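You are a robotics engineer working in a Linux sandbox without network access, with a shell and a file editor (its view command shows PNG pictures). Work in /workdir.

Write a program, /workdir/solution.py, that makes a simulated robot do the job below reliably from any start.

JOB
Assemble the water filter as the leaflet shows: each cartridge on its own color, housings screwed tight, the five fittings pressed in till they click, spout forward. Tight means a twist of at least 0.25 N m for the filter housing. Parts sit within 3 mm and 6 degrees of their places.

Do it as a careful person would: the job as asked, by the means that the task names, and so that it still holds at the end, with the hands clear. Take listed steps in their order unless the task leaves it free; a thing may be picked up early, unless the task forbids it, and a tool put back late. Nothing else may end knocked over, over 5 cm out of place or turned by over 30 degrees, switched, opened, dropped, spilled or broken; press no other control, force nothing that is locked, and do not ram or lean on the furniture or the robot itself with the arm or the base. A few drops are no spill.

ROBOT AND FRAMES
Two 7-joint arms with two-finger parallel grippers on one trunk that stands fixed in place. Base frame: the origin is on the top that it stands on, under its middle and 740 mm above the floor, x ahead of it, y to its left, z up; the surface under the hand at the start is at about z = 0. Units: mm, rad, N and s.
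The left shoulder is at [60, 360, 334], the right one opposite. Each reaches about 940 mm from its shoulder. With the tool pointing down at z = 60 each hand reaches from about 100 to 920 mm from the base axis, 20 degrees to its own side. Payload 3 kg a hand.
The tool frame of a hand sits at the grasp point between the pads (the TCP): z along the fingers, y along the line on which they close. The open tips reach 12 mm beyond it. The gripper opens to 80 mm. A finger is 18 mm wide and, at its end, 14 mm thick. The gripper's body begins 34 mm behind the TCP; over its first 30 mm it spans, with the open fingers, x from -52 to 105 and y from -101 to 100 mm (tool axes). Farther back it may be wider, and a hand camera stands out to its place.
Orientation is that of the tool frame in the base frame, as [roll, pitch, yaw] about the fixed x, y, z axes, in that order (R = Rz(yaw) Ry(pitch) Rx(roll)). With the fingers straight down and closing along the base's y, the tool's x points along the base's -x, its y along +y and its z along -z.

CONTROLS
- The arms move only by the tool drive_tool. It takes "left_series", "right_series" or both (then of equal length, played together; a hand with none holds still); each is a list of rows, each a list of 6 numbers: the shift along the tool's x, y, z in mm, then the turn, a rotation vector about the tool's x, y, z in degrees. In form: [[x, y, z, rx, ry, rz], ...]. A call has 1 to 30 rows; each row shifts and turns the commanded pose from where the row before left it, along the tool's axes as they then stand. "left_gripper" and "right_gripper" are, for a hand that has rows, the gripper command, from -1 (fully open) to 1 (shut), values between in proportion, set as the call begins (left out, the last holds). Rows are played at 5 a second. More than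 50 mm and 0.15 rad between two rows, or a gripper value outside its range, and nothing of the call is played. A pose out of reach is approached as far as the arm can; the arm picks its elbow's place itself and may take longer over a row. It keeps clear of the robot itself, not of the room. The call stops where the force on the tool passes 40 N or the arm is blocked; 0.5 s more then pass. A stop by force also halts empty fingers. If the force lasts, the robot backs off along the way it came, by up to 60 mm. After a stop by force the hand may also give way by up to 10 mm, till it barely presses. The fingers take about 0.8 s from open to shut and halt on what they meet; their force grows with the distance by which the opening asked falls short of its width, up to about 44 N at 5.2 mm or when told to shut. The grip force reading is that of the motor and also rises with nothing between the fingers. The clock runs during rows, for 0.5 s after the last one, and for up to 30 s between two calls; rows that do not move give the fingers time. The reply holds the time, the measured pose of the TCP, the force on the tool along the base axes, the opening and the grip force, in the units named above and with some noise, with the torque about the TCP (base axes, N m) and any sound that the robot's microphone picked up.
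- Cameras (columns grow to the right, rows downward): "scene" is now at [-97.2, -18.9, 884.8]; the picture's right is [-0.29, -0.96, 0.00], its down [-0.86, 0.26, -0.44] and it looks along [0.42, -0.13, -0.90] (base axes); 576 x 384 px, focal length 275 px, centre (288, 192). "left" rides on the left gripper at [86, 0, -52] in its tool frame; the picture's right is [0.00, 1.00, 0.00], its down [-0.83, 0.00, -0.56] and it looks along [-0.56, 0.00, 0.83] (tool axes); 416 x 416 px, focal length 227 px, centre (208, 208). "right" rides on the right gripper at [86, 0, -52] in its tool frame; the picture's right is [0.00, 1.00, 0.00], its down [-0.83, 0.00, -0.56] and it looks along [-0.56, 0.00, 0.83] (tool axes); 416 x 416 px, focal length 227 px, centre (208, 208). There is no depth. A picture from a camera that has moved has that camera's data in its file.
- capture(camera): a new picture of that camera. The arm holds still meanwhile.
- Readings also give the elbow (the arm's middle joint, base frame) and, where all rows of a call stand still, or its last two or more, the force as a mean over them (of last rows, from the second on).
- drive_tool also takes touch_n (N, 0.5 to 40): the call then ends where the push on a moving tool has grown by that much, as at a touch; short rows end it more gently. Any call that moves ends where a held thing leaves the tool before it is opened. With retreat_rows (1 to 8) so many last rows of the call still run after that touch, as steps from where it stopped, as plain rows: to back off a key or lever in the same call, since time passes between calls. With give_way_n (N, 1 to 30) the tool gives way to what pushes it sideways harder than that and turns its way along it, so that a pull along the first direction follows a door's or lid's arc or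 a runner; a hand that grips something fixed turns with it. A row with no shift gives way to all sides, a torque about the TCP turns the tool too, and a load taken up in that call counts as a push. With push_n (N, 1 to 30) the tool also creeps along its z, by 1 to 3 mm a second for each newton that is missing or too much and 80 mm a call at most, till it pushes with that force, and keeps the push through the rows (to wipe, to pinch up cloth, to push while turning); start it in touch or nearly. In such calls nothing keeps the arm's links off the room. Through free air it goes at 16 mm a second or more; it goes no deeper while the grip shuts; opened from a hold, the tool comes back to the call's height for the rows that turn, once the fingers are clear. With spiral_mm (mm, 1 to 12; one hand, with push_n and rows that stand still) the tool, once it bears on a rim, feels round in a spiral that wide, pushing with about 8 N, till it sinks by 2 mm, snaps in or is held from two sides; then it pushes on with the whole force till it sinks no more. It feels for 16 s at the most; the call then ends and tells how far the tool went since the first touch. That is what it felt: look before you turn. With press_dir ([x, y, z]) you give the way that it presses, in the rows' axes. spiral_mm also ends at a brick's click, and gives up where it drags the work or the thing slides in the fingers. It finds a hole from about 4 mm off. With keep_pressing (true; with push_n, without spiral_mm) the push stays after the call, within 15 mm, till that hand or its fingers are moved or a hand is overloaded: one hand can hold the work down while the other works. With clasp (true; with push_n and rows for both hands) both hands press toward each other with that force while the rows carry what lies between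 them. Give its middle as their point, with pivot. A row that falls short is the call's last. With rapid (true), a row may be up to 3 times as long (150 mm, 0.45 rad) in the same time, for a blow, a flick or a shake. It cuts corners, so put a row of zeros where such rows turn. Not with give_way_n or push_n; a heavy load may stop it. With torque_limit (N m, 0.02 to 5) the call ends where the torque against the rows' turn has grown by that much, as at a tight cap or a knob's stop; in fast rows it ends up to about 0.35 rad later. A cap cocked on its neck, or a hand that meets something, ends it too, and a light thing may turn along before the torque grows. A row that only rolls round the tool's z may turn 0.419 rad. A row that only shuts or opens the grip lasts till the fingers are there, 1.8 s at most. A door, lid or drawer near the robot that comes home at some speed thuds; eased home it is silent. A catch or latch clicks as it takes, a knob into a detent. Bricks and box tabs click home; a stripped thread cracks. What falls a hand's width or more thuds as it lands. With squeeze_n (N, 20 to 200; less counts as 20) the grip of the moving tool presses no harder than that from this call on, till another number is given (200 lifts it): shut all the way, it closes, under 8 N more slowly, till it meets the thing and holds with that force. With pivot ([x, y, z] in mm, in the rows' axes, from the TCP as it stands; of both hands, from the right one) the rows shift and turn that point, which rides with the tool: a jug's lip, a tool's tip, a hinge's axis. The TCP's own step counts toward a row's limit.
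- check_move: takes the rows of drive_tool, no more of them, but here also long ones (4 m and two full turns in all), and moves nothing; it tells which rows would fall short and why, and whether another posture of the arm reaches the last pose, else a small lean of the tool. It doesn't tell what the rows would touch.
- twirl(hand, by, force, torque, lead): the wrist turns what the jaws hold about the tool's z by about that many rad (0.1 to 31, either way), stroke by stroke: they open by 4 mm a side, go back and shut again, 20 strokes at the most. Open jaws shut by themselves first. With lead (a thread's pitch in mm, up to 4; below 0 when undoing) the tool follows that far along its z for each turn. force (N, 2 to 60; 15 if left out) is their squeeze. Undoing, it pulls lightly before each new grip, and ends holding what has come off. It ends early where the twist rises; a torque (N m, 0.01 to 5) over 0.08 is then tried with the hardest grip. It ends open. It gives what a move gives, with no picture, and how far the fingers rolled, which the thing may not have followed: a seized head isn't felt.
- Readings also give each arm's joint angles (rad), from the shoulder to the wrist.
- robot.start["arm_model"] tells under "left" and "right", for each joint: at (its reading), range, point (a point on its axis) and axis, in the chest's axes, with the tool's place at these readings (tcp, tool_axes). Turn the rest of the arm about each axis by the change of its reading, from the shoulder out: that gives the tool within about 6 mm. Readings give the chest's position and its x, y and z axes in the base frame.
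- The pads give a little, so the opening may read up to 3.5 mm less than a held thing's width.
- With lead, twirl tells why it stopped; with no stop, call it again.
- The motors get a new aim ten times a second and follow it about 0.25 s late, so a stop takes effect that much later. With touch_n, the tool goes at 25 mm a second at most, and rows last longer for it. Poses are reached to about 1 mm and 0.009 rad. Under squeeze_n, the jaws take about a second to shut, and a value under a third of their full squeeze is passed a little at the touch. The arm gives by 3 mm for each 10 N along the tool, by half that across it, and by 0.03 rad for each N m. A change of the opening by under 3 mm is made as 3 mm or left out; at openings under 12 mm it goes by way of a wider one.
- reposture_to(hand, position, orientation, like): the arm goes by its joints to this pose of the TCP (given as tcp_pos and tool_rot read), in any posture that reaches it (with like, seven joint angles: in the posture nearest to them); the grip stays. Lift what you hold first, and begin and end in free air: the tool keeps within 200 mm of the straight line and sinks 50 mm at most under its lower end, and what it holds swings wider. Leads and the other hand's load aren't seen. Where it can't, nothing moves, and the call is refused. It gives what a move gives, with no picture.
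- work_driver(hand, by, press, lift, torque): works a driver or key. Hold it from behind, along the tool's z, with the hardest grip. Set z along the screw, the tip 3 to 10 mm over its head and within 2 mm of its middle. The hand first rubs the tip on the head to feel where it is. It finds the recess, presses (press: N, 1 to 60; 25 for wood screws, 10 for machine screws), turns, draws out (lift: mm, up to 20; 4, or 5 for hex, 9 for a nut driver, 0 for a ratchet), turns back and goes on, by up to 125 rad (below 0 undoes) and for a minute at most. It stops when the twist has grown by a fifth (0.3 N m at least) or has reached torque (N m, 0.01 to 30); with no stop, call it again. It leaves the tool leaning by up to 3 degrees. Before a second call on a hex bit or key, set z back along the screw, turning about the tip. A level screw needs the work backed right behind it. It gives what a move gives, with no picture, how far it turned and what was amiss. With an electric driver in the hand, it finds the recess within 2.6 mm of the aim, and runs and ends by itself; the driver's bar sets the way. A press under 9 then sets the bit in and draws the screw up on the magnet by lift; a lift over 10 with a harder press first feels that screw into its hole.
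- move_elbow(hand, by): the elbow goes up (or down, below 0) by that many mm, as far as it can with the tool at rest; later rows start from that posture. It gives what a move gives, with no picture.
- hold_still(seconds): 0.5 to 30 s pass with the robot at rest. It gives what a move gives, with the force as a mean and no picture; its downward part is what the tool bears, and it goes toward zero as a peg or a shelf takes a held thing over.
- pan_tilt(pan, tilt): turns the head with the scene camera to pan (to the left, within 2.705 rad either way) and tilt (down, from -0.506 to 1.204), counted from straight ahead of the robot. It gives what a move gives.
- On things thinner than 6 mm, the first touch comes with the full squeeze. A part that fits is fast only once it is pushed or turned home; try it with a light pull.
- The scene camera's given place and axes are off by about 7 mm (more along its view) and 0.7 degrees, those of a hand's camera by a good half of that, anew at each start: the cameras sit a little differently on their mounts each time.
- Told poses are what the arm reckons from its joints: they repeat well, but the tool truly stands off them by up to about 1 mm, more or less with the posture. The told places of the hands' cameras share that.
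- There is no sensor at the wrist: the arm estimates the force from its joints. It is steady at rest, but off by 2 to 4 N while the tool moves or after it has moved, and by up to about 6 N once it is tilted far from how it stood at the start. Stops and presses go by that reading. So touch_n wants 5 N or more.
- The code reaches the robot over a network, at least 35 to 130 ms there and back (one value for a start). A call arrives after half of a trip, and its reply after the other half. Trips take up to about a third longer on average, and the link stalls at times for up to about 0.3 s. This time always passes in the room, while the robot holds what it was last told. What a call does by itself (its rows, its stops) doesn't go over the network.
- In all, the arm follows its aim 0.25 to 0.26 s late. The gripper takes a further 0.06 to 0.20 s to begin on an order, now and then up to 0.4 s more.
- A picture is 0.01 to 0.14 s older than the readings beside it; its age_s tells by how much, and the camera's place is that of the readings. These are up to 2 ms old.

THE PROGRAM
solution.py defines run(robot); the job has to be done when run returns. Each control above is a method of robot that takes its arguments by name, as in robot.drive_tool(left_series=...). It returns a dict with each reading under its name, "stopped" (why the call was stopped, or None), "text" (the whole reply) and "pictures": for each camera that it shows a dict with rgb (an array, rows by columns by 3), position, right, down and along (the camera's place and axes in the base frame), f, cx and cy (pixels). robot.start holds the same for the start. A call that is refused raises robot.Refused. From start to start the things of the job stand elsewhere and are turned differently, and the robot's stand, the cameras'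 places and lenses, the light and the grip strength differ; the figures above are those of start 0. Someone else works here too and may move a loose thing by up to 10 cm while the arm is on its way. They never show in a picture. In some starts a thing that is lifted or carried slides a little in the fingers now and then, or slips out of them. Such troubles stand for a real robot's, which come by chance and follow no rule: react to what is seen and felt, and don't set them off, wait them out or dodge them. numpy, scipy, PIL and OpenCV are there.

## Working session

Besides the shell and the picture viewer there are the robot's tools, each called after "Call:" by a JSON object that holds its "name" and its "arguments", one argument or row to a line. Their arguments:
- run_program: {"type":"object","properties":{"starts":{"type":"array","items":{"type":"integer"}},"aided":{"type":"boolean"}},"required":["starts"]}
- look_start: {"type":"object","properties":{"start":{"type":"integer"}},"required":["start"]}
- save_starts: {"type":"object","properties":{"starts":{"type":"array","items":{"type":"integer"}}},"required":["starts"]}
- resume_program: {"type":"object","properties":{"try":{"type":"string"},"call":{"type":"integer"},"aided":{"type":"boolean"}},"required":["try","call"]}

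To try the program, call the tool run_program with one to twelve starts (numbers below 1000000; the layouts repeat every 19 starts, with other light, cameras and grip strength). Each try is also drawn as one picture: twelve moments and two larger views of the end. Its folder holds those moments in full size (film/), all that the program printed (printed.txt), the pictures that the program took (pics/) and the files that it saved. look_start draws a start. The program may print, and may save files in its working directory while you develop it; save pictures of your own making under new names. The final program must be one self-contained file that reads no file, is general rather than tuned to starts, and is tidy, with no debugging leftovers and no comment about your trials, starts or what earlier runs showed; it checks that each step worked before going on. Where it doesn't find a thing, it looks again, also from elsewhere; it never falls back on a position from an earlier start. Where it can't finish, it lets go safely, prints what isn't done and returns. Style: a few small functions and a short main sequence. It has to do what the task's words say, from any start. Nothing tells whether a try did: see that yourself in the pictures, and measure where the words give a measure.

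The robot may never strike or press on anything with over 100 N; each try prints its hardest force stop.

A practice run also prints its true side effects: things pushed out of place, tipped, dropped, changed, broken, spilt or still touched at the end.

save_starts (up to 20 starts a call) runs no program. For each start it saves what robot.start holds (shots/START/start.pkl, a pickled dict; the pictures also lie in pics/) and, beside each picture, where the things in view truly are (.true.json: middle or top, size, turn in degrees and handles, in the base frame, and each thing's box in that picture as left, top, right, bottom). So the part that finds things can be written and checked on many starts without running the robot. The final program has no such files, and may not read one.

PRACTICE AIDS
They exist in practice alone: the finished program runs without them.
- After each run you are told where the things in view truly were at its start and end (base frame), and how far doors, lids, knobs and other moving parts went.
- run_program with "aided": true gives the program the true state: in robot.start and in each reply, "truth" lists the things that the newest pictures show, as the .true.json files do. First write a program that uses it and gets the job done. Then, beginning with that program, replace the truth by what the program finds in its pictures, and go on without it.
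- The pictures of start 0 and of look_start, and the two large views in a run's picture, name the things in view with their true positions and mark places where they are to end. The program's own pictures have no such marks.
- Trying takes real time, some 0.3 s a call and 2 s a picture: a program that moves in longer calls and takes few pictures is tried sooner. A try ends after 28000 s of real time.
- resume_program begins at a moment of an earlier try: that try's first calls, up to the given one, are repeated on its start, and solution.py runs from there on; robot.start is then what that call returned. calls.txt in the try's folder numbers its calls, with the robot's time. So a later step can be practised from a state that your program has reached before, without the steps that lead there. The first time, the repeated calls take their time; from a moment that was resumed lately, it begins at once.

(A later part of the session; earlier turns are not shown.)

```bash
cd /workdir && ls && wc -l src/*.py && cat src/a_geom.py src/b_models.py
```

```text
ba.py
build.py
cal_004_right.npy
cal_005_left.npy
cal_005_right.npy
dims.py
ds.py
e1.py
e10.py
e11.py
e12.py
e2.py
e3.py
e4.py
e5.py
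e6.py
e7.py
e8.py
e9.py
ed.py
fake.py
k.py
ld.py
lib.py
logm.py
mont.py
par.sh
pics
pl.py
runs
shots
show.py
solution.py
src
st_elbow.py
st_hand.py
st_spiral.py
start0
t.py
tb.py
tc.py
tcast.py
tcast2.py
tcm.py
tcm2.py
tcm3.py
tf.py
th.py
th2.py
th3.py
th4.py
th5.py
th6.py
th7.py
tm.py
tn.py
tp.py
tq.py
tr.py
trg.py
tsg.py
tsg2.py
tsl.py
tv.py
tva.sh
tw.py
v
x_cm.py
x_collect.py
x_debug.py
x_e1.py
x_res.py
  226 src/a_geom.py
   62 src/b_models.py
  130 src/c_kin.py
  348 src/d_vision.py
  220 src/e_robot.py
   60 src/exp_lib.py
  253 src/f_plan.py
  178 src/g_look.py
  173 src/h_handle.py
   96 src/i_main.py
 1746 total
"""Assembles the water filter in the leaflet's order: seal rings, cartridges, housings, fittings, spout.

Every thing has a model made of boxes and cylinders. The models are fitted to the hand cameras'
pictures, and the same models tell which grasps and arm paths are free. Units: mm, rad, N.
"""
import contextlib
import itertools
from collections import namedtuple

import cv2
import numpy as np
from scipy.sparse.csgraph import dijkstra
from scipy.spatial.transform import Rotation

DEG = np.pi / 180
RNG = np.random.default_rng(0)


class Setback(Exception):
    """A step did not work out; the part is looked for again and the step is planned anew."""


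class Refusal(Setback):
    """The robot refused a call, and nothing moved."""


# ---------------------------------------------------------------- geometry

def turn(axis, angle):
    """4x4 rotations about 'x', 'y' or 'z', for one angle or an array of them."""
    i, j = {"x": (1, 2), "y": (2, 0), "z": (0, 1)}[axis]
    T = np.zeros(np.shape(angle) + (4, 4)) + np.eye(4)
    T[..., i, i] = T[..., j, j] = np.cos(angle)
    T[..., j, i] = np.sin(angle)
    T[..., i, j] = -np.sin(angle)
    return T


def shift(x=0.0, y=0.0, z=0.0):
    """4x4 translations, for numbers or arrays."""
    xyz = np.stack(np.broadcast_arrays(x, y, z), -1)
    T = np.zeros(xyz.shape[:-1] + (4, 4)) + np.eye(4)
    T[..., :3, 3] = xyz
    return T


def small_motion(step):
    """The 4x4 matrix of a shift (step[:3]) and a rotation vector (step[3:])."""
    T = shift(*step[:3])
    T[:3, :3] = Rotation.from_rotvec(step[3:]).as_matrix()
    return T


def difference(a, b):
    """Shift and rotation vector that lead from pose a to pose b, in a's axes."""
    T = inv(a) @ b
    return np.r_[T[:3, 3], Rotation.from_matrix(T[:3, :3]).as_rotvec()]


def apply(T, points):
    return points @ np.swapaxes(T[..., :3, :3], -1, -2) + T[..., None, :3, 3]


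def lean(T):
    """Angle between a pose's z and the vertical."""
    return np.arccos(np.clip(T[..., 2, 2], -1, 1))


def heading(T):
    return np.arctan2(T[1, 0], T[0, 0])


def norm(v):
    return np.linalg.norm(v, axis=-1)


def circle(n):
    return np.arange(n) * 2 * np.pi / n


def ramp(value, zero, one):
    return np.clip((value - zero) / (one - zero), 0, 1)


inv = np.linalg.inv
Piece = namedtuple("Piece", "frame half round bore paint")


def box(x, y, z, paint=None, frame=np.eye(4)):
    """A box over the three ranges."""
    span = np.array([x, y, z], float)
    return Piece(frame @ shift(*span.mean(1)), np.ptp(span, axis=1) / 2, False, 0, paint)


def rod(diameter, z, paint=None, frame=np.eye(4), bore=0):
    """A cylinder or a tube along z."""
    r = diameter / 2
    return box((-r, r), (-r, r), z, paint, frame)._replace(round=True, bore=bore / 2)


def corners(piece):
    """Points whose convex hull is the piece."""
    flat = np.c_[np.cos(circle(32)), np.sin(circle(32))] if piece.round else [(1, 1), (1, -1), (-1, -1), (-1, 1)]
    unit = np.vstack([np.c_[flat, np.full(len(flat), z)] for z in (-1, 1)])
    return apply(piece.frame, unit * piece.half)


def depth_outside(piece, points):
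    """Signed distance of points (in the model's frame) from the piece."""
    p = np.abs((points - piece.frame[:3, 3]) @ piece.frame[:3, :3])
    d = p - piece.half
    if piece.round:
        r = norm(p[..., :2])
        d = np.stack([np.maximum(r - piece.half[0], piece.bore - r) if piece.bore else r - piece.half[0], d[..., 2]], -1)
    return norm(np.maximum(d, 0)) + np.minimum(d.max(-1), 0)


def ray_hit(piece, origins, rays):
    """How far along each ray the piece begins; inf where the ray misses it."""
    o, d = (origins - piece.frame[:3, 3]) @ piece.frame[:3, :3], rays @ piece.frame[:3, :3] + 1e-9
    middle, half = -o / d, piece.half / np.abs(d)
    if not piece.round:
        near, far = (middle - half).max(-1), (middle + half).min(-1)
    else:
        speed = d[..., 0] ** 2 + d[..., 1] ** 2
        closest = -(o[..., 0] * d[..., 0] + o[..., 1] * d[..., 1]) / speed
        miss = (o[..., 0] ** 2 + o[..., 1] ** 2) / speed - closest ** 2
        outer, inner = (np.sqrt(np.maximum(r ** 2 / speed - miss, 0)) for r in (piece.half[0], piece.bore))
        near = np.maximum(closest - outer, middle[..., 2] - half[..., 2])
        far = np.minimum(closest + outer, middle[..., 2] + half[..., 2])
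        near = np.where(np.abs(near - closest) < inner, closest + inner, near)
    return np.where((near < far) & (near > 0), near, np.inf)


def edges(piece, spacing):
    """Points on a piece's sharp edges, and the edges' directions there."""
    points = []
    if piece.round:
        for r in {piece.half[0], piece.bore} - {0}:
            points += [((r * np.cos(a), r * np.sin(a), z), (-np.sin(a), np.cos(a), 0))
                       for a in circle(int(max(6 * r / spacing, min(2 * r, 18)))) for z in (-piece.half[2], piece.half[2])]
    else:
        for i in range(3):
            points += [(np.roll((t, u, v), i) * piece.half, np.eye(3)[i])
                       for t in spread(2 * piece.half[i] / spacing) for u in (-1, 1) for v in (-1, 1)]
    points = np.array(points) @ piece.frame[:3, :3].T
    points[:, 0] += piece.frame[:3, 3]
    return points


def spread(count):
    """About that many numbers, evenly spread between -1 and 1."""
    count = int(count + 0.7)
    return (2 * np.arange(count) + 1) / max(count, 1) - 1


class Model:
    """The shape of a thing: painted pieces for the cameras, and the hull that the hands keep off.

    key is the paint to look for first, leans are the angles from upright at which the thing can rest,
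    headings the ways in which it may be turned when it stands, and askew further turns to look for.
    """

    def __init__(self, pieces, hull=None, key=None, leans=(0,), headings=(0,), askew=()):
        self.pieces, self.hull, self.key = pieces, hull or pieces, key
        self.points = np.vstack([corners(p) for p in self.hull])
        self.low, self.high = self.points.min(0), self.points.max(0)
        self.middle = (self.low + self.high) / 2
        self.radius = norm(self.points - self.middle).max()
        self.spacing = self.radius / 9
        self.edges = np.vstack([edges(p, self.spacing) for p in pieces])
        self.round = len(headings) == 1
        self.leans = np.array(leans) * DEG
        self.rests = np.array([turn("z", a) @ turn("x", b) for b in self.leans
                               for a in (circle(30) if np.sin(b) > 0.1 else headings)]
                              + [turn("z", a) @ tilted for tilted in askew for a in circle(20)])

    def set_down(self, turns, spots):
        """Poses with these turns that have the middle over the spots and the lowest point at their height."""
        points = apply(turns, self.points - self.middle)
        return shift(spots[..., 0], spots[..., 1], spots[..., 2] - points[..., 2].min(-1)) @ turns @ shift(*-self.middle)

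    def distance(self, pose, balls, limit=40.0):
        """How far balls (..., 4: centre and radius) are from the thing at this pose, up to limit."""
        result = np.full(balls.shape[:-1], limit)
        local = (balls[..., :3] - pose[:3, 3]) @ pose[:3, :3]
        near = np.maximum(self.low - local, local - self.high).max(-1) < balls[..., 3] + limit
        if near.any():
            local, radii = local[near], balls[..., 3][near]
            result[near] = np.minimum(limit, np.min([depth_outside(p, local) for p in self.hull], 0) - radii)
        return result


def move_balls(T, balls):
    centres = apply(T, balls[:, :3])
    return np.concatenate([centres, np.broadcast_to(balls[:, 3:], centres.shape[:-1] + (1,))], -1)


def ball_grid(xs, ys, zs, radius):
    return np.array([(x, y, z, radius) for x in xs for y in ys for z in zs], float)


def cheapest_path(cost, true_cost, patience):
    """The cheapest path from node 0 to node 1, or None.

    cost holds a guess for each edge (0: no edge); true_cost is asked only for edges on promising paths.
    """
    known = np.zeros(cost.shape, bool)
    for _ in range(patience):
        lengths, previous = dijkstra(cost, directed=False, indices=1, return_predecessors=True)
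        if np.isinf(lengths[0]):
            break
        path = [0]
        while path[-1] != 1:
            path.append(previous[path[-1]])
        for a, b in zip(path, path[1:]):
            if not known[a, b]:
                guess, known[a, b], known[b, a] = max(cost[a, b], cost[b, a]), True, True
                cost[a, b] = cost[b, a] = true_cost(a, b)
                if not 0 < cost[a, b] <= guess:
                    break
        else:
            return path
    return None


# ---------------------------------------------------------------- the things
# A part's z is up when it is assembled, and its origin is the middle of its lower end.

FAR_END = 720       # of the part of the table that the arms can work on
BASE_TOP, PORT_TOP, NECK_TOP, PEG_TOP, STEM = 39.2, 52.2, 53.8, 63.0, 11.3
NECKS = {"white": (30, 86), "black": (30, 0), "green": (30, -86)}
PORTS = {"blue": (-44, 108), "brass": (-44, 52), "red": (-44, -4), "black": (-44, -56), "white": (-44, -108)}
SQUARE = np.arange(-45, 46, 7.5) * DEG


def base_model():
    skin = (BASE_TOP, BASE_TOP + 0.2)
    hull = [box((-67.5, 67.5), (-129.5, 129.5), (0, BASE_TOP), "gray")]
    hull += [rod(46.8, (BASE_TOP, NECK_TOP), paint, shift(*at), bore=42) for paint, at in NECKS.items()]
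    hull += [rod(12, (BASE_TOP, PEG_TOP), paint, shift(*at)) for paint, at in NECKS.items()]
    hull += [rod(20, (BASE_TOP, PORT_TOP), paint, shift(*at), bore=11) for paint, at in PORTS.items()]
    floors = [rod(size, skin, paint, shift(*at)) for size, places in ((42, NECKS), (11, PORTS)) for paint, at in places.items()]
    labels = [box((-42.2, -35.4), (-16, 16), skin, paint, shift(*at)) for paint, at in NECKS.items()]
    return Model(hull + floors + labels, hull, "green", headings=SQUARE)


def spout_model():
    arch = [rod(8.6, (-5.5, 5.5), "chrome", shift(-26, 0, 90.5) @ turn("y", -a) @ shift(26)) for a in np.arange(11.25, 180, 22.5) * DEG]
    pipe = [rod(9.6, (0, STEM), "white"), rod(19.4, (STEM, 38.5), "white"), rod(8.6, (38.5, 90.5), "chrome"),
            rod(8.6, (77, 90.5), "chrome", shift(-52))]
    return Model(pipe + arch, key="white", leans=(0, 90, 270), headings=circle(30))


def cartridge_model(paint):
    return Model([rod(37.3, (0.3, 77.7), paint, bore=13), rod(13, (3, 75), "black")], [rod(37.5, (0, 78))], paint, (0, 90))


SLAB = box((-165, 165), (-140, 140), (0, 10), "gray")
BASE = base_model()
RIB_BOARD = Model([SLAB] + [box((-141.5, -68.5), (y - 7, y + 7), (10, 18), "wood") for y in (-90, 0, 90)], key="gray", headings=SQUARE)
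BAR_TOP, PEG_HOLES = 25.5, [(-35.2, -84), (-35.2, 76), (-115, -84), (-115, -4), (-115, 76)]
BARS = [box((x - 14, x + 14), (-110, 111), (10, BAR_TOP), "wood") for x in (-35.2, -115)]
PEG_BOARD = Model([SLAB] + BARS + [rod(10.6, (BAR_TOP, BAR_TOP + 0.2), "black", shift(*at)) for at in PEG_HOLES], [SLAB] + BARS,
                  "gray", headings=SQUARE)
LEAFLET_FACE = box((0, 2), (-210.5, 210.5), (0, 297), "paper", shift(-96, 0, 6) @ turn("y", 30 * DEG))
LEAFLET = Model([LEAFLET_FACE], [LEAFLET_FACE, box((-97, 97), (-212, 212), (0, 10)), box((20, 97), (-212, 212), (0, 200))],
                "paper", headings=SQUARE)
RING = Model([rod(58.8, (0.8, 4.2), "red", bore=48.8)], [rod(58.8, (0, 5), bore=48.8)], "red", askew=turn("x", np.radians((25, 55, 85))))
HOUSING = Model([rod(56.5, (0.3, 14), "blue", bore=50.4), rod(55.3, (14, 82), "glass", bore=50.4), rod(56.5, (82, 87), "blue"),
                 rod(35, (87, 104.6), "blue")], [rod(57, (0, 88)), rod(35.5, (88, 105))], "blue", (0, 90, 180))
SIDEWAYS = shift(z=30.5) @ turn("y", np.pi / 2)
ELBOW = Model([rod(10, (0, STEM), "white"), rod(18, (STEM, 37.5), "blue"), rod(12.5, (37.5, 39.8), "blue"),
               rod(16.2, (0, 22.4), "blue", SIDEWAYS), rod(12.6, (22.4, 25.2), "white", SIDEWAYS)], key="blue", leans=(0, 90, 180, 270),
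              headings=circle(30), askew=[turn("x", np.pi / 2) @ turn("z", roll * DEG) for roll in (45, 90, 135)])
GAUGE = Model([rod(9.5, (0, STEM), "brass"), rod(14.2, (STEM, 19.8), "brass"), rod(37.7, (19.8, 34.2), "brass"),
               rod(34.7, (34.2, 34.5), "white")], key="brass", leans=(0, 55, 90, 180))
STOPPER = Model([rod(9.6, (0, STEM), "red"), rod(18, (STEM, 26.8), "red"), rod(21.7, (26.8, 31.7), "red")], key="red", leans=(0, 82, 180))
KNOB = Model([rod(9.5, (0, STEM), "gloss"), rod(17.5, (STEM, 15.6), "gloss"), rod(29.2, (15.6, 31.2), "gloss")], key="black",
             leans=(0, 90, 180))
SPOUT = spout_model()
FITTINGS = (ELBOW, GAUGE, STOPPER, KNOB, SPOUT)
CARTRIDGES = {paint: cartridge_model(paint) for paint in NECKS}
UNSEEN = Model([box((150, 760), (-700, 700), (0, 140)), box((480, 760), (-450, 450), (0, 262))])
POLE = Model([rod(120, (0, 110)), box((0, 88), (-60, 60), (0, 110)), rod(56, (0, 1000)), box((-180, 60), (-90, 90), (800, 1000))])
PEDESTAL = Model([rod(170, (0, 270)), box((-160, 0), (-95, 95), (0, 130))])     # with the margin that the robot keeps
```

```bash
cd /workdir && cat src/f_plan.py
```

```text
# ---------------------------------------------------------------- planning how a part gets to its seat

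# upright: fit for putting the part onto a peg or into a hole; doubt: by how much the opening may differ from the width;
# back: how far the open hand has to draw back before it can go up past the part (such a grip leaves the heading in doubt)
Grip = namedtuple("Grip", "frame width play cost upright doubt back", defaults=[5, 0])
Hold = namedtuple("Hold", "cost arm grip tool rise q")       # q: the posture at rise mm above the tool's pose
Stop = namedtuple("Stop", "pose cost fixture")               # fixture: the thing that takes the part, if it is not set down
TIP_ROOM, LAST_RESORT = 2.0, 2.0


def tip_reach(tilt):
    """How far the finger tips reach below the TCP when the hand leans about its closing line."""
    return 12 * abs(np.cos(tilt)) + 9 * abs(np.sin(tilt))


def side_grips(width, height, tilts, cost=0.0, upright=True, lying=np.inf, top=np.inf, frame=np.eye(4), play=10):
    """Grips across a part at a height, with the hand leaning from the part's axis by the tilts, to either side.

    lying is the height of the axis when the part lies, top the part's length: with them the grips are
    moved so that the tips clear the table when the part lies or stands on its head.
    """
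    grips = []
    for tilt in sorted({sign * t * DEG for t in tilts for sign in (1, -1)}):
        aside = max(tip_reach(np.pi / 2 - tilt) + TIP_ROOM - lying, 0) * (abs(tilt) > 35 * DEG)
        z = min(height, top - tip_reach(tilt) - TIP_ROOM) if abs(tilt) > 115 * DEG else height
        grips.append(Grip(frame @ shift(np.sign(tilt) * aside, 0, z) @ turn("y", tilt) @ DOWN, width, play,
                          cost + 0.5 * min(abs(tilt), 1.5), upright and abs(tilt) < 80 * DEG))
    return grips


def end_grips(model, lying):
    """Grips from end to end of a lying fitting."""
    return [Grip(shift(max(tip_reach(tilt) + TIP_ROOM + 1 - lying, 0), 0, model.middle[2]) @ turn("z", tilt) @ turn("x", flip)
                 @ turn("y", -np.pi / 2), model.high[2], 10, LAST_RESORT, False)
            for flip in (np.pi / 2, -np.pi / 2) for tilt in np.radians((-40, -20, 0, 20, 40))]


def pinches(part, floor):
    """Grips from any side on a small part as it lies, good enough to get it out of a tight spot."""
    body = apply(part.pose, np.vstack([move_balls(p.frame, ball_grid([0], [0], p.half[2] * spread(5), 0))[:, :3] for p in part.model.hull]))
    grips = []
    for yaw in circle(24):
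        across = shift(*np.median(body, 0)[:2]) @ turn("z", yaw)
        points = apply(inv(across) @ part.pose, part.model.points)
        low, high = points[:, 1].min(), points[:, 1].max()
        for tilt, raised in itertools.product(np.radians((-30, 0, 30)), (0, 4, 9)):
            tool = across @ shift(0, (low + high) / 2, floor + tip_reach(tilt) + TIP_ROOM + raised) @ turn("y", tilt) @ DOWN
            grips.append(Grip(inv(part.pose) @ tool, high - low, 6, 2 * LAST_RESORT + raised / 2 + (high - low) / 10, False, 80))
    return grips


def fitting_grips(model, lying, head, neck):
    """The grips of a round fitting; head and neck are each a width and a height."""
    return (side_grips(*head, ANY_TILT, lying=lying, top=model.high[2])
            + side_grips(*neck, (60, 75, 90, 110, 130), LAST_RESORT, False, lying) + end_grips(model, lying))


def ring_grips():
    """Grips on a ring's wall, and by its faces for when it stands on edge."""
    wall = [grip for tilt in (0, 15, 35) for side in (1, -1)
            for grip in side_grips(5, tip_reach(tilt * DEG) + 1, [tilt], min(tilt / 8, 1.9), frame=shift(y=26.9 * side), play=7)]
    return wall + [Grip(shift(0, 31 * side, 2.5) @ turn("x", side * np.pi / 2), 5, 8, LAST_RESORT, False) for side in (1, -1)]


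def with_narrow(grips):
    """The grips, and each again with the fingers opened less, for tight spots."""
    return grips + [grip._replace(play=5, cost=grip.cost + LAST_RESORT) for grip in grips]


class Kind:
    """How a kind of part is handled.

    stops are the leans at which it may be set down, each with its risk; above is how high over its seat
    the hand takes it before it is screwed on or let go, and rim how much higher it may get caught.
    round_grips are those that fit at any turn about the axis of a part that is not round as a whole.
    """

    def __init__(self, model, grips, stops, above=0.0, rim=STEM, reversible=False, round_grips=()):
        self.model, self.above, self.rim, self.reversible, self.balls = model, above, rim, reversible, body_balls(model)
        self.stops = [(turn("x", angle * DEG), risk) for angle, risk in stops.items()]
        self.grips, self.round_grips = with_narrow(grips), with_narrow(list(round_grips))
        self.symmetries = turn("z", circle(24 if model.round else 1))
        if reversible:
            self.symmetries = np.vstack([self.symmetries, shift(z=model.high[2]) @ turn("x", np.pi) @ self.symmetries])


ANY_TILT = (0, 10, 20, 32, 45, 60, 75, 90, 110, 135, 149)
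RING_PRESS = Grip(shift(z=18) @ DOWN, 50, 2, 0, True)
RING_KIND = Kind(RING, ring_grips(), {0: 0, 60: 3}, 17.5, 0)
HOUSING_KIND = Kind(HOUSING, side_grips(35, 103, [0]) + side_grips(35, 105, (25, 45, 55), 1.0, False) + side_grips(35, 101, (75, 90), 1.0, False)
                    + side_grips(56, 79, (45, 55), 0, False) + side_grips(56, 70, (70, 90), 0, False, 11)
                    + side_grips(56, 25, (110,), 0, False, 11) + side_grips(56, 9, [130], 0, False), {0: 0, 90: 1}, 6, 3.3)
CARTRIDGE_KINDS = {paint: Kind(model, side_grips(37.3, 63, (0, 15, 30)) + side_grips(37.3, 63, (45, 60, 75, 90), upright=False),
                               {0: 0, 90: 1}, 0, PEG_TOP - BASE_TOP, True) for paint, model in CARTRIDGES.items()}
GAUGE_KIND = Kind(GAUGE, fitting_grips(GAUGE, 19, (37.7, 30), (37.7, 20)), {55: 0, 90: 1, 103: 2})
KNOB_KIND = Kind(KNOB, fitting_grips(KNOB, 14.6, (29.2, 26), (29.2, 15)), {90: 0, 104: 1})
STOPPER_KIND = Kind(STOPPER, fitting_grips(STOPPER, 9, (21.7, 28), (18, 14)), {82: 0, 104: 1})
ELBOW_KIND = Kind(ELBOW, [grip for a in (np.pi / 2, -np.pi / 2)
                          for grip in side_grips(34.2, 30.5, ANY_TILT, lying=9, top=39.8, frame=shift(8.1) @ turn("z", a))]
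                  + [grip for a in (0, np.pi) for grip in side_grips(18, 30.5, (45, 60, 90), LAST_RESORT, lying=9, frame=turn("z", a))],
                  {90: 0, 270: 0, 104: 1, 256: 1}, round_grips=side_grips(18, 11, (65, 90, 115), LAST_RESORT, False, 9) + end_grips(ELBOW, 9))
SPOUT_KIND = Kind(SPOUT, side_grips(8.6, 94, (0, 15, 30), frame=turn("z", np.pi)) + side_grips(8.6, 94, (0, 15, 30), 1.3)
                  + side_grips(8.6, 80, (45, 60, 75), 0.6), {90: 3, 270: 3},
                  round_grips=[grip._replace(back=18) for grip in side_grips(19.4, 32, (55, 65, 90), 8, lying=8.5)
                               + side_grips(8.6, 60, (60, 75, 90), 9, lying=6)])


class Part(Thing):
    def __init__(self, name, kind, place):
        super().__init__(name, kind.model)
        self.kind, self.place = kind, place     # place: its seat in the frame of the filter base
        self.fast = False                       # felt to be home
        self.done = False                       # also seen to be home
        self.tried = []                         # the tool poses at which it was handled so far

    def grips(self):
        """Its kind's grips, the round ones turned so that the fingers close level as it lies, or as it would lie."""
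        levels = turn("z", circle(2) + (np.arctan2(self.pose[2, 1], self.pose[2, 0]) if np.sin(lean(self.pose)) > 0.3 else np.pi / 2))
        return self.kind.grips + [grip._replace(frame=level @ grip.frame) for grip in self.kind.round_grips for level in levels]

    def tries(self, tool):
        return sum(norm(difference(tool, earlier) / (15, 15, 15, 0.3, 0.3, 0.3)) < 1 for earlier in self.tried)


def way_down(arm, part, grip, pose, tool, q):
    """From how high the hand comes down to a tool pose, its posture up there, and the links' least room on the way."""
    hand, rises = hand_balls(grip.width + grip.play), np.arange(20, 175, 12)
    balls = move_balls(shift(z=rises) @ tool, np.vstack([hand, move_balls(inv(grip.frame), part.kind.balls)]))
    gaps = arm.cell.distance(balls, [part])
    gaps[:, :len(hand)] = np.minimum(gaps[:, :len(hand)], part.model.distance(pose, balls[:, :len(hand)]))
    count = ((gaps.min(1) > 15) & (rises > 40)).argmax() + 1
    if count == 1 or gaps[:count, :len(hand)].min() < 0.3:
        return 0, q, 0
    way = arm.kin.follow(q, shift(z=rises[:count]) @ tool)
    return (rises[count - 1], way[-1], arm.room(way, hand[:1], skip=[part])[0].min()) if len(way) == count else (0, q, 0)


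def find_hold(arm, part, grip, pose):
    """The best way for an arm to come straight down to a grip on the part at this pose, or None."""
    cell, hand = arm.cell, hand_balls(grip.width + grip.play)
    tools = pose @ part.kind.symmetries @ grip.frame
    tools = tools[(lean(tools) > 95 * DEG) & (move_balls(tools, hand) @ (0, 0, 1, -1) > 0.5).all(-1)]
    if not len(tools) or norm(pose[:3, 3] - arm.kin.shoulder[:3, 3]) > 950:
        return None
    balls = move_balls(shift(z=np.array([0, 6, 20, 45])[:, None]) @ tools, hand)
    room, pose = cell.distance(balls, [part]).min(-1), pose @ shift(*grip.back * grip.frame[:3, 2])
    free = (room.min(0) > 0.3) & (part.model.distance(pose, balls).min((0, 2)) > 0.3)
    options = []
    for tool, gap in zip(tools[free], room[1:, free].min(0)):
        if part.tries(tool) < 2:
            q = arm.kin.postures(tool, 0.09)
            low_camera = ramp((tool @ CAMERA_MOUNT)[2, 3] - tool[2, 3], 40, -20)
            cost = strain(q) + 3 * ramp(gap, 8, 0) + 3 * part.tries(tool) + 1.5 * low_camera
            options += [(cost[i], tool, q[i]) for i in np.argsort(cost)[:24:3]]
    options = sorted(options, key=lambda option: option[0])[:60]
    if not options:
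        return None
    room = arm.room(np.array([q for _, _, q in options]), hand[:1], skip=[part])[0]
    options = [(cost + 2 * ramp(gap, 35, 10), tool, q) for (cost, tool, q), gap in zip(options, room) if gap > 10]
    for cost, tool, q in sorted(options, key=lambda option: option[0])[:6]:
        rise, q, gap = way_down(arm, part, grip, pose, tool, q)
        if gap > 10:
            return Hold(cost + strain(q) / 2 + 6 * ramp(gap, 28, 12), arm, grip, tool, rise, q)
    return None


def free_spots(cell, part, count=14):
    """Level spots with room for the part and for a hand, as (x, y, z) with a cost each."""
    spots = np.mgrid[110:FAR_END:10, -590:600:10].reshape(2, -1).T + (0, cell.base.pose[1, 3])
    floor = floor_under(spots, cell.things).reshape(61, -1)
    steps = cv2.morphologyEx(floor, cv2.MORPH_GRADIENT, np.ones((3, 3))) > 1
    low, tall = ((cell.distance(np.c_[spots, np.full((len(spots), 2), (z, 0))], [part]) < gap).reshape(floor.shape) for z, gap in ((16, 4.5), (80, 9)))
    low[-1] = low[:, 0] = low[:, -1] = True
    level, room, hand_room = (10 * cv2.distanceTransform(np.uint8(~mask), cv2.DIST_L2, 5).ravel() for mask in (steps, low, tall))
    cost = 2 * ramp(room - part.model.radius, 70, 15) + 3 * ramp(hand_room, 190, 80) + norm(spots - cell.base.pose[:2, 3]) / 400
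    cost += sum(2 * ramp(norm(spots - arm.kin.shoulder[:2, 3]), 330, 200) for arm in cell.arms)
    cost[(level < 0.8 * part.model.radius + 8) | (room < part.model.radius + 15)] = np.inf
    found = []
    while len(found) < count and np.isfinite(cost.min()):
        best = cost.argmin()
        found.append((np.r_[spots[best], floor.flat[best]], cost[best]))
        cost[norm(spots - spots[best]) < 70] = np.inf
    return found


def stopovers(cell, part, turns):
    """Where the part can be left to be gripped anew: on free spots in these turns, and a fitting also in the peg board."""
    stops = [Stop(pose, cost + risk, None) for spot, cost in free_spots(cell, part) for rest, risk in turns for pose in
             part.model.set_down(turn("z", circle(1 if part.model.round and rest[2, 2] > 0.99 else 8)) @ rest, spot)]
    for hole in cell.peg_holes() if part.model in FITTINGS else []:
        if cell.distance(move_balls(hole, ball_grid([0], [0], [25], 5)), [part, cell.peg_board]) > 15:
            stops += [Stop(hole @ turn("z", a), 1.5, cell.peg_board) for a in circle(1 if part.model.round else 12)]
    return stops


def first_move(cell, part, stops, grips, exits=None):
    """The first move on the cheapest way from stops[0] to stops[1]: the holds at its two ends, and the stop that it leads to.

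    The graph's nodes are the stops and the ways of holding the part; each hold is an edge between the two.
    With exits, the way may end at any of the further stops, at those costs.
    """
    poses, n, holds = np.array([stop.pose for stop in stops]), len(stops), {}
    holders = [(arm, grip) for arm in cell.arms for grip in grips]
    risks, fixtures = np.array([stop.cost for stop in stops]), np.array([stop.fixture is not None for stop in stops])
    floors = floor_under(poses[:, :2, 3], cell.things) * ~fixtures

    def true_cost(a, b):
        i, j = min(a, b), max(a, b)
        if j < n:
            return exits[j - 2]
        if (i, j) not in holds:
            holds[i, j] = find_hold(holders[j - n][0], part, holders[j - n][1], poses[i])
        return 2 + holds[i, j].cost + (holds[i, j].grip.cost + risks[i]) / 2 if holds[i, j] else 0

    cost = np.zeros((n + len(holders),) * 2)
    for j, (arm, grip) in enumerate(holders, n):
        if grip.cost < LAST_RESORT or true_cost(0, j):
            up = np.einsum("pi,sij->psj", poses[:, 2], part.kind.symmetries @ grip.frame)
            hand = hand_balls(grip.width + grip.play)
            lowest = (up[..., :3] @ hand[:, :3].T + up[..., 3:] - hand[:, 3]).min(-1)
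            away = norm(poses[:, :2, 3] - arm.kin.shoulder[:2, 3])
            possible = ((lowest > floors[:, None]) & (up[..., 2] < -0.1)).any(1) & (away < 850) & (grip.upright | ~fixtures)
            cost[:n, j] = possible * (3 + (grip.cost + risks) / 2 + ramp(np.abs(away - 520), 120, 300))
            cost[0, j], cost[1, j] = true_cost(0, j), exits is None and not grip.back and cost[1, j] and true_cost(1, j)
    if exits is not None:
        cost[1, 2:n] = exits
    path = cheapest_path(cost, true_cost, 800)
    if not path:
        raise Setback("no way of gripping it was found")
    return holds[0, path[1]], holds[path[2], path[1]], stops[path[2]]


def plan(cell, part):
    """The next move that takes the part toward its seat."""
    ends = [Stop(part.pose, 0, None), Stop(shift(z=part.kind.above) @ cell.seat(part), 0, cell.base)]
    return first_move(cell, part, ends + stopovers(cell, part, part.kind.stops), part.grips())


def plan_aside(cell, part, space):
    """A move that takes the part out of a space (given as balls) to a free place."""
    stops = stopovers(cell, part, part.kind.stops if part.model in (SPOUT, RING) else [(shift(*-part.pose[:3, 3]) @ part.pose, 0)])
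    gaps = np.array([part.model.distance(stop.pose, space).min() for stop in stops])
    floor = apply(part.pose, part.model.points)[:, 2].min()
    grips = part.grips() + (pinches(part, floor) if part.model.radius < 29 else [])
    return first_move(cell, part, [Stop(part.pose, 0, None)] * 2 + stops, grips, (gaps > 4) * (0.1 + 4 * ramp(gaps, 40, 12) + 3 * ramp(gaps, 12, 4)))


def space_of(hold):
    """Balls round the arm and the hand as they come down to a hold."""
    links, hand = hold.arm.kin.balls(hold.q, hand_balls(hold.grip.width + hold.grip.play))
    return np.vstack([np.vstack([links, hand]) - (0, 0, drop, 0) for drop in np.linspace(0, hold.rise, 4)])
```

```bash
cd /workdir && cat src/g_look.py src/i_main.py
```

```text
# ---------------------------------------------------------------- finding things

FOUND = 0.2         # the least match at which a thing counts as seen


def camera_pose(point, yaw, slant, distance, roll=0.0):
    """The tool pose from which the hand's camera looks at a point, at a slant from the vertical."""
    camera = shift(*point) @ turn("z", yaw) @ turn("y", np.pi - slant) @ turn("z", np.pi / 2 + roll) @ shift(z=-distance)
    return camera @ inv(CAMERA_MOUNT)


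def free_postures(choices):
    """The arms and postures for some (cost, arm, tool pose) that are free and in reach, the better ones first."""
    choices = sorted(choices, key=lambda choice: choice[0])
    for first in range(0, len(choices), 200):
        options = []
        for cost, arm, tool in choices[first:first + 200]:
            q = arm.kin.postures(tool, 0.15)
            costs = cost + strain(q) + effort(q, arm.q) / 2 + (effort(arm.other.q, PARKED) > 0.4)
            options += [(costs[i], arm, q[i]) for i in np.argsort(costs)[:12:4]]
        for _, arm, q in sorted(options, key=lambda option: option[0]):
            if min(arm.room(q, arm.outline())) > 22:
                yield arm, q


def take_picture(choices):
    for arm, q in itertools.islice(free_postures(choices), 0, 16, 4):
        with contextlib.suppress(Setback):
            arm.travel(q)
            return arm.capture()
    raise Setback("there is no free place to look from")


def look(cell, thing, distance, slants, arms=None):
    """Pictures of a thing from different sides, one for each slant (in degrees)."""
    point, views = thing.middle(), []
    for wanted in slants:
        choices = []
        for yaw, off, further in itertools.product(circle(12), (0, -15, -30), (0, 60, 140, 260)):
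            tools = np.array([camera_pose(point, yaw, (wanted + off) * DEG, distance + further, roll) for roll in circle(4)])
            ray = (tools[0] @ CAMERA_MOUNT)[:3, 3] - point
            sight = cell.distance(np.c_[point + np.linspace(0.07, 1, 24)[:, None] * ray, np.zeros(24)], [thing]).min()
            alike = sum(ramp(-ray @ view.camera[:3, 2] / norm(ray), 0.5, 1) for view in views)
            cost = 5 * ramp(sight, 10, -2) + 6 * alike - off / 12 + further / 60 + np.array([0, 1.5, 2, 1.5])
            free = cell.distance(move_balls(tools, PALM_BALLS[::3])).min(-1) > 22
            choices += [(cost[i], arm, tools[i]) for i in np.flatnonzero(free) for arm in arms or cell.arms]
        views.append(take_picture(choices))
    return views


def survey(cell, scatter=40):
    """Pictures of the whole table from high up, from other places each time."""
    views = []
    for arm in sorted(cell.arms, key=lambda arm: -effort(arm.q, PARKED)):
        for y in np.sign(arm.kin.shoulder[1, 3]) * np.array([80, 300, 520]):
            point = (415, y, 0) + RNG.uniform(-scatter, scatter, 3) * (1, 1, 0)
            choices = [(abs(yaw) + up / 50, arm, camera_pose(point, yaw, 13 * DEG, 480 + up)) for yaw in (0, -0.5, 0.5) for up in (0, 50)]
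            views.append(take_picture(choices))
    return views


def best_place(cell, thing, views, extent=None):
    """How well and where the pictures show a thing: near its last place or, with extent, anywhere that far round it."""
    model = thing.model
    others = [other for other in cell.things if other is not thing and not (thing is cell.base and cell.at_seat(other))]
    centre = thing.middle() if thing.pose is not None else np.array([390, 0 if cell.base.pose is None else cell.base.pose[1, 3]])
    best = (0, None)
    if isinstance(thing, Part):
        places = [cell.seat(thing)] + (cell.peg_holes() if model in FITTINGS else [])
        places = [place for place in places if (extent or norm(place[:2, 3] - centre[:2]) < model.radius)
                  and overlap(model, place, [other for other in others if isinstance(other, Part)]) < 3]
        if places:
            score, pose = search_at(model, views, others, places)
            best = (score + 0.2 * (score > FOUND / 2) * (thing.fast or (model is SPOUT and score > FOUND)), pose)
    if extent:
        return search(model, views, others, centre, extent, best)
    return search_near(model, views, others, centre, higher(best, polish(model, thing.pose, views, others, 4)))


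def refit(cell, thing, views, play, reaches):
    """Fit a thing to new pictures, from its known pose on. Returns how well it matches before and after, and the pose."""
    others = [other for other in neighbours(thing.model, thing.pose, cell.things) if other is not thing]
    pose = fit(thing.model, thing.pose, views, reaches, play, others=others)
    return [match(thing.model, p[None], views, others=others, partly=True)[0, 0] for p in (thing.pose, pose)], pose


def follow_base(cell, views):
    """The filter base is light: take note if the pictures show that it has shifted."""
    (before, after), pose = refit(cell, cell.base, views, FLAT, (10, 5, 2.5, 2))
    if after > max(before + 0.05, FOUND) and norm(apply(pose, BASE.points) - apply(cell.base.pose, BASE.points)).max() > 3:
        cell.place(cell.base, pose)


def locate(cell, part):
    """Find a part anew and closely: where it was, else round about, else anywhere on the table."""
    radius = part.model.radius
    for extent in (None, (170, 170), (400, 1200)):
        if extent and (part.pose is not None or extent[0] > 200):
            views = look(cell, part, 330 + radius, (20, 20)) if extent[0] < 200 else survey(cell)
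            score, pose = best_place(cell, part, views, extent)
            if score < FOUND:
                continue
            part.pose = pose
        if part.pose is not None:
            views = look(cell, part, 125 + 1.2 * radius, (50, 50, 25)[:3 if part.model in FITTINGS else 2])
            if cell.at_seat(part):
                follow_base(cell, views)
            score, pose = best_place(cell, part, views)
            if score > FOUND:
                part.pose = squared(part.model, pose)
                return
    raise Setback("it was not found")


def squared(model, pose):
    """The same pose of a round model, turned about its axis so that its y is level."""
    return pose @ turn("z", np.arctan2(pose[2, 1], pose[2, 0])) if model.round and np.sin(lean(pose)) > 0.05 else pose


def heading_error(cell, part):
    return 0.0 if part.model.round else heading(inv(cell.seat(part)) @ part.pose)


def in_seat(cell, part):
    """Whether a part is in its seat, though perhaps not yet home. A ring may hang askew on its neck."""
    T = inv(cell.seat(part)) @ part.pose
    x, y, z = apply(T, part.model.middle[None])[0] - apply(turn("z", heading(T)), part.model.middle[None])[0]
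    askew = min(lean(T), np.pi - lean(T)) if part.kind.reversible else lean(T)
    if part.model is RING:
        return askew < 20 * DEG and np.hypot(x, y) < 6 and z < 11
    return askew < 8 * DEG and np.hypot(x, y) < 6 and z < 4 + part.kind.rim / 2 + 6 * (part.model is HOUSING)


def find_parts(cell, views):
    """Find all the parts that are not at their seats, the big ones first."""
    loose = [thing for thing in cell.all if isinstance(thing, Part) and not cell.at_seat(thing)]
    for part in loose:
        part.pose = None
    for part in sorted(loose, key=lambda part: -part.model.radius * (part.model is not SPOUT)):
        score, pose = best_place(cell, part, views, (330, 640))
        part.pose = pose if score > FOUND else None


def look_over(cell):
    """Look at the whole table again: at the base with what is on it, at the peg board and at the loose parts."""
    views = survey(cell)
    for thing in (cell.base, cell.peg_board):
        score, pose = best_place(cell, thing, views, (130, 130))
        if score > FOUND / 2:
            cell.place(thing, pose)
    find_parts(cell, views)


def find_furniture(cell, thing, views):
    """Find the base, a board or the leaflet, with new pictures if need be."""
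    for _ in range(3):
        score, pose = best_place(cell, thing, views, (330, 640))
        if score > FOUND:
            thing.pose = pose
            return
        views[:] = survey(cell)
    raise Setback(f"the {thing.name} was not found")


def take_stock(cell, parts):
    """Find everything on the table, and calibrate the hands' cameras on the filter base."""
    cell.all += [cell.base, Thing("leaflet", LEAFLET), Thing("rib board", RIB_BOARD), cell.peg_board]
    views = survey(cell, 0)
    find_furniture(cell, cell.base, views)
    close = [view for arm in cell.arms for view in look(cell, cell.base, 260, (40, 40, 40), [arm])]
    cell.base.pose = fit(BASE, cell.base.pose, views + close, (10, 6, 3, 2, 1, 1), FLAT, arms=cell.arms)
    for view in views:
        view.mask_hand()
    for thing in cell.all[-3:]:
        find_furniture(cell, thing, views)
    cell.all += parts
    find_parts(cell, views)
    cell.unseen = []


# ---------------------------------------------------------------- the job

def leaflet_steps():
    """The parts, step by step as the leaflet has them."""
    def fitting(name, kind, port, turned=0):
        return Part(name, kind, shift(*PORTS[port], PORT_TOP - STEM) @ turn("z", turned * DEG))

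    cartridges = {"white": "sediment cartridge", "black": "carbon cartridge", "green": "mineral cartridge"}
    return [[Part("seal ring", RING_KIND, shift(*at, BASE_TOP)) for at in NECKS.values()],
            [Part(name, CARTRIDGE_KINDS[paint], shift(*NECKS[paint], BASE_TOP)) for paint, name in cartridges.items()],
            [Part("filter housing", HOUSING_KIND, shift(*at, 44.5)) for at in NECKS.values()],
            [fitting("inlet elbow", ELBOW_KIND, "blue", 90), fitting("pressure gauge", GAUGE_KIND, "brass"),
             fitting("flush stopper", STOPPER_KIND, "red"), fitting("tap knob", KNOB_KIND, "black")],
            [fitting("filter spout", SPOUT_KIND, "white")]]


def next_move(cell, part):
    """The part to move next for this one's sake, and the move: its own plan if there is one, else a move that makes room."""
    with contextlib.suppress(Setback):
        return part, plan(cell, part)
    for other in sorted(neighbours(part.model, part.pose, cell.things, 130), key=lambda thing: -thing.model.radius):
        if isinstance(other, Part) and other is not part and not other.fast:
            with contextlib.suppress(Setback):
                with cell.supposing({other: None}):
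                    start, end, _ = plan(cell, part)
                locate(cell, other)
                return other, plan_aside(cell, other, np.vstack([space_of(start), space_of(end)]))
    return part, plan_aside(cell, part, np.r_[part.middle(), 40][None])


def fit_part(cell, part):
    """Look at a part and do the next thing that it needs, until it is fast and is seen in its seat."""
    for _ in range(7):
        locate(cell, part)
        if part.fast and not in_seat(cell, part):       # the base may have been moved along with it
            look_over(cell)
            locate(cell, part)
        if not in_seat(cell, part):
            mover, plan_of_move = next_move(cell, part)
            move(cell, mover, *plan_of_move)
        elif part.model is RING and part.middle()[2] > BASE_TOP + 5.5:
            press_ring(cell, part)
        elif part.model is not RING and not part.fast:
            refasten(cell, part)
        elif abs(heading_error(cell, part)) > 6 * DEG:
            raise Setback("it has snapped in askew")
        else:
            part.done, part.fast, part.pose = True, True, cell.seat(part)
            return


def free_hemmed_in(cell, earlier, step):
    """Move those of a step's parts off the filter base that could not be gripped once the earlier ones stand on it."""
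    space = np.vstack([move_balls(cell.seat(part), part.kind.balls) for part in earlier]) + (0, 0, 0, 70)
    for part in step:
        if part.pose is not None and part.model.distance(part.pose, space).min() < 0:
            with cell.supposing({other: cell.seat(other) for other in earlier}):
                free = any(find_hold(arm, part, grip, part.pose) for grip in part.grips() for arm in cell.arms)
            if not free:
                with contextlib.suppress(Setback):
                    locate(cell, part)
                    move(cell, part, *plan_aside(cell, part, space))


def do_step(cell, step):
    """Fit the parts of one step, in several rounds; after a setback, the table is looked over anew."""
    for part in step * 6:
        try:
            if not part.done:
                fit_part(cell, part)
        except Setback as setback:
            print(f"{part.name}: {setback}")
            with contextlib.suppress(Setback):
                look_over(cell)
    if not all(part.done for part in step):
        raise Setback("a step of the leaflet could not be finished")


def run(robot):
    cell, steps = Cell(robot), leaflet_steps()
    parts = sum(steps, [])
    try:
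        take_stock(cell, parts)
        for number, step in enumerate(steps, 1):
            if step[0].model is not RING and number < len(steps):
                free_hemmed_in(cell, sum(steps[:number], []), steps[number])
            do_step(cell, step)
    except Setback as setback:
        print(f"Stopped: {setback}")
    for arm in cell.arms:
        with contextlib.suppress(Setback):
            arm.travel(PARKED)
    left = [part.name for part in parts if not part.done]
    print("Not done: " + ", ".join(left) if left else "The water filter is assembled.")
```

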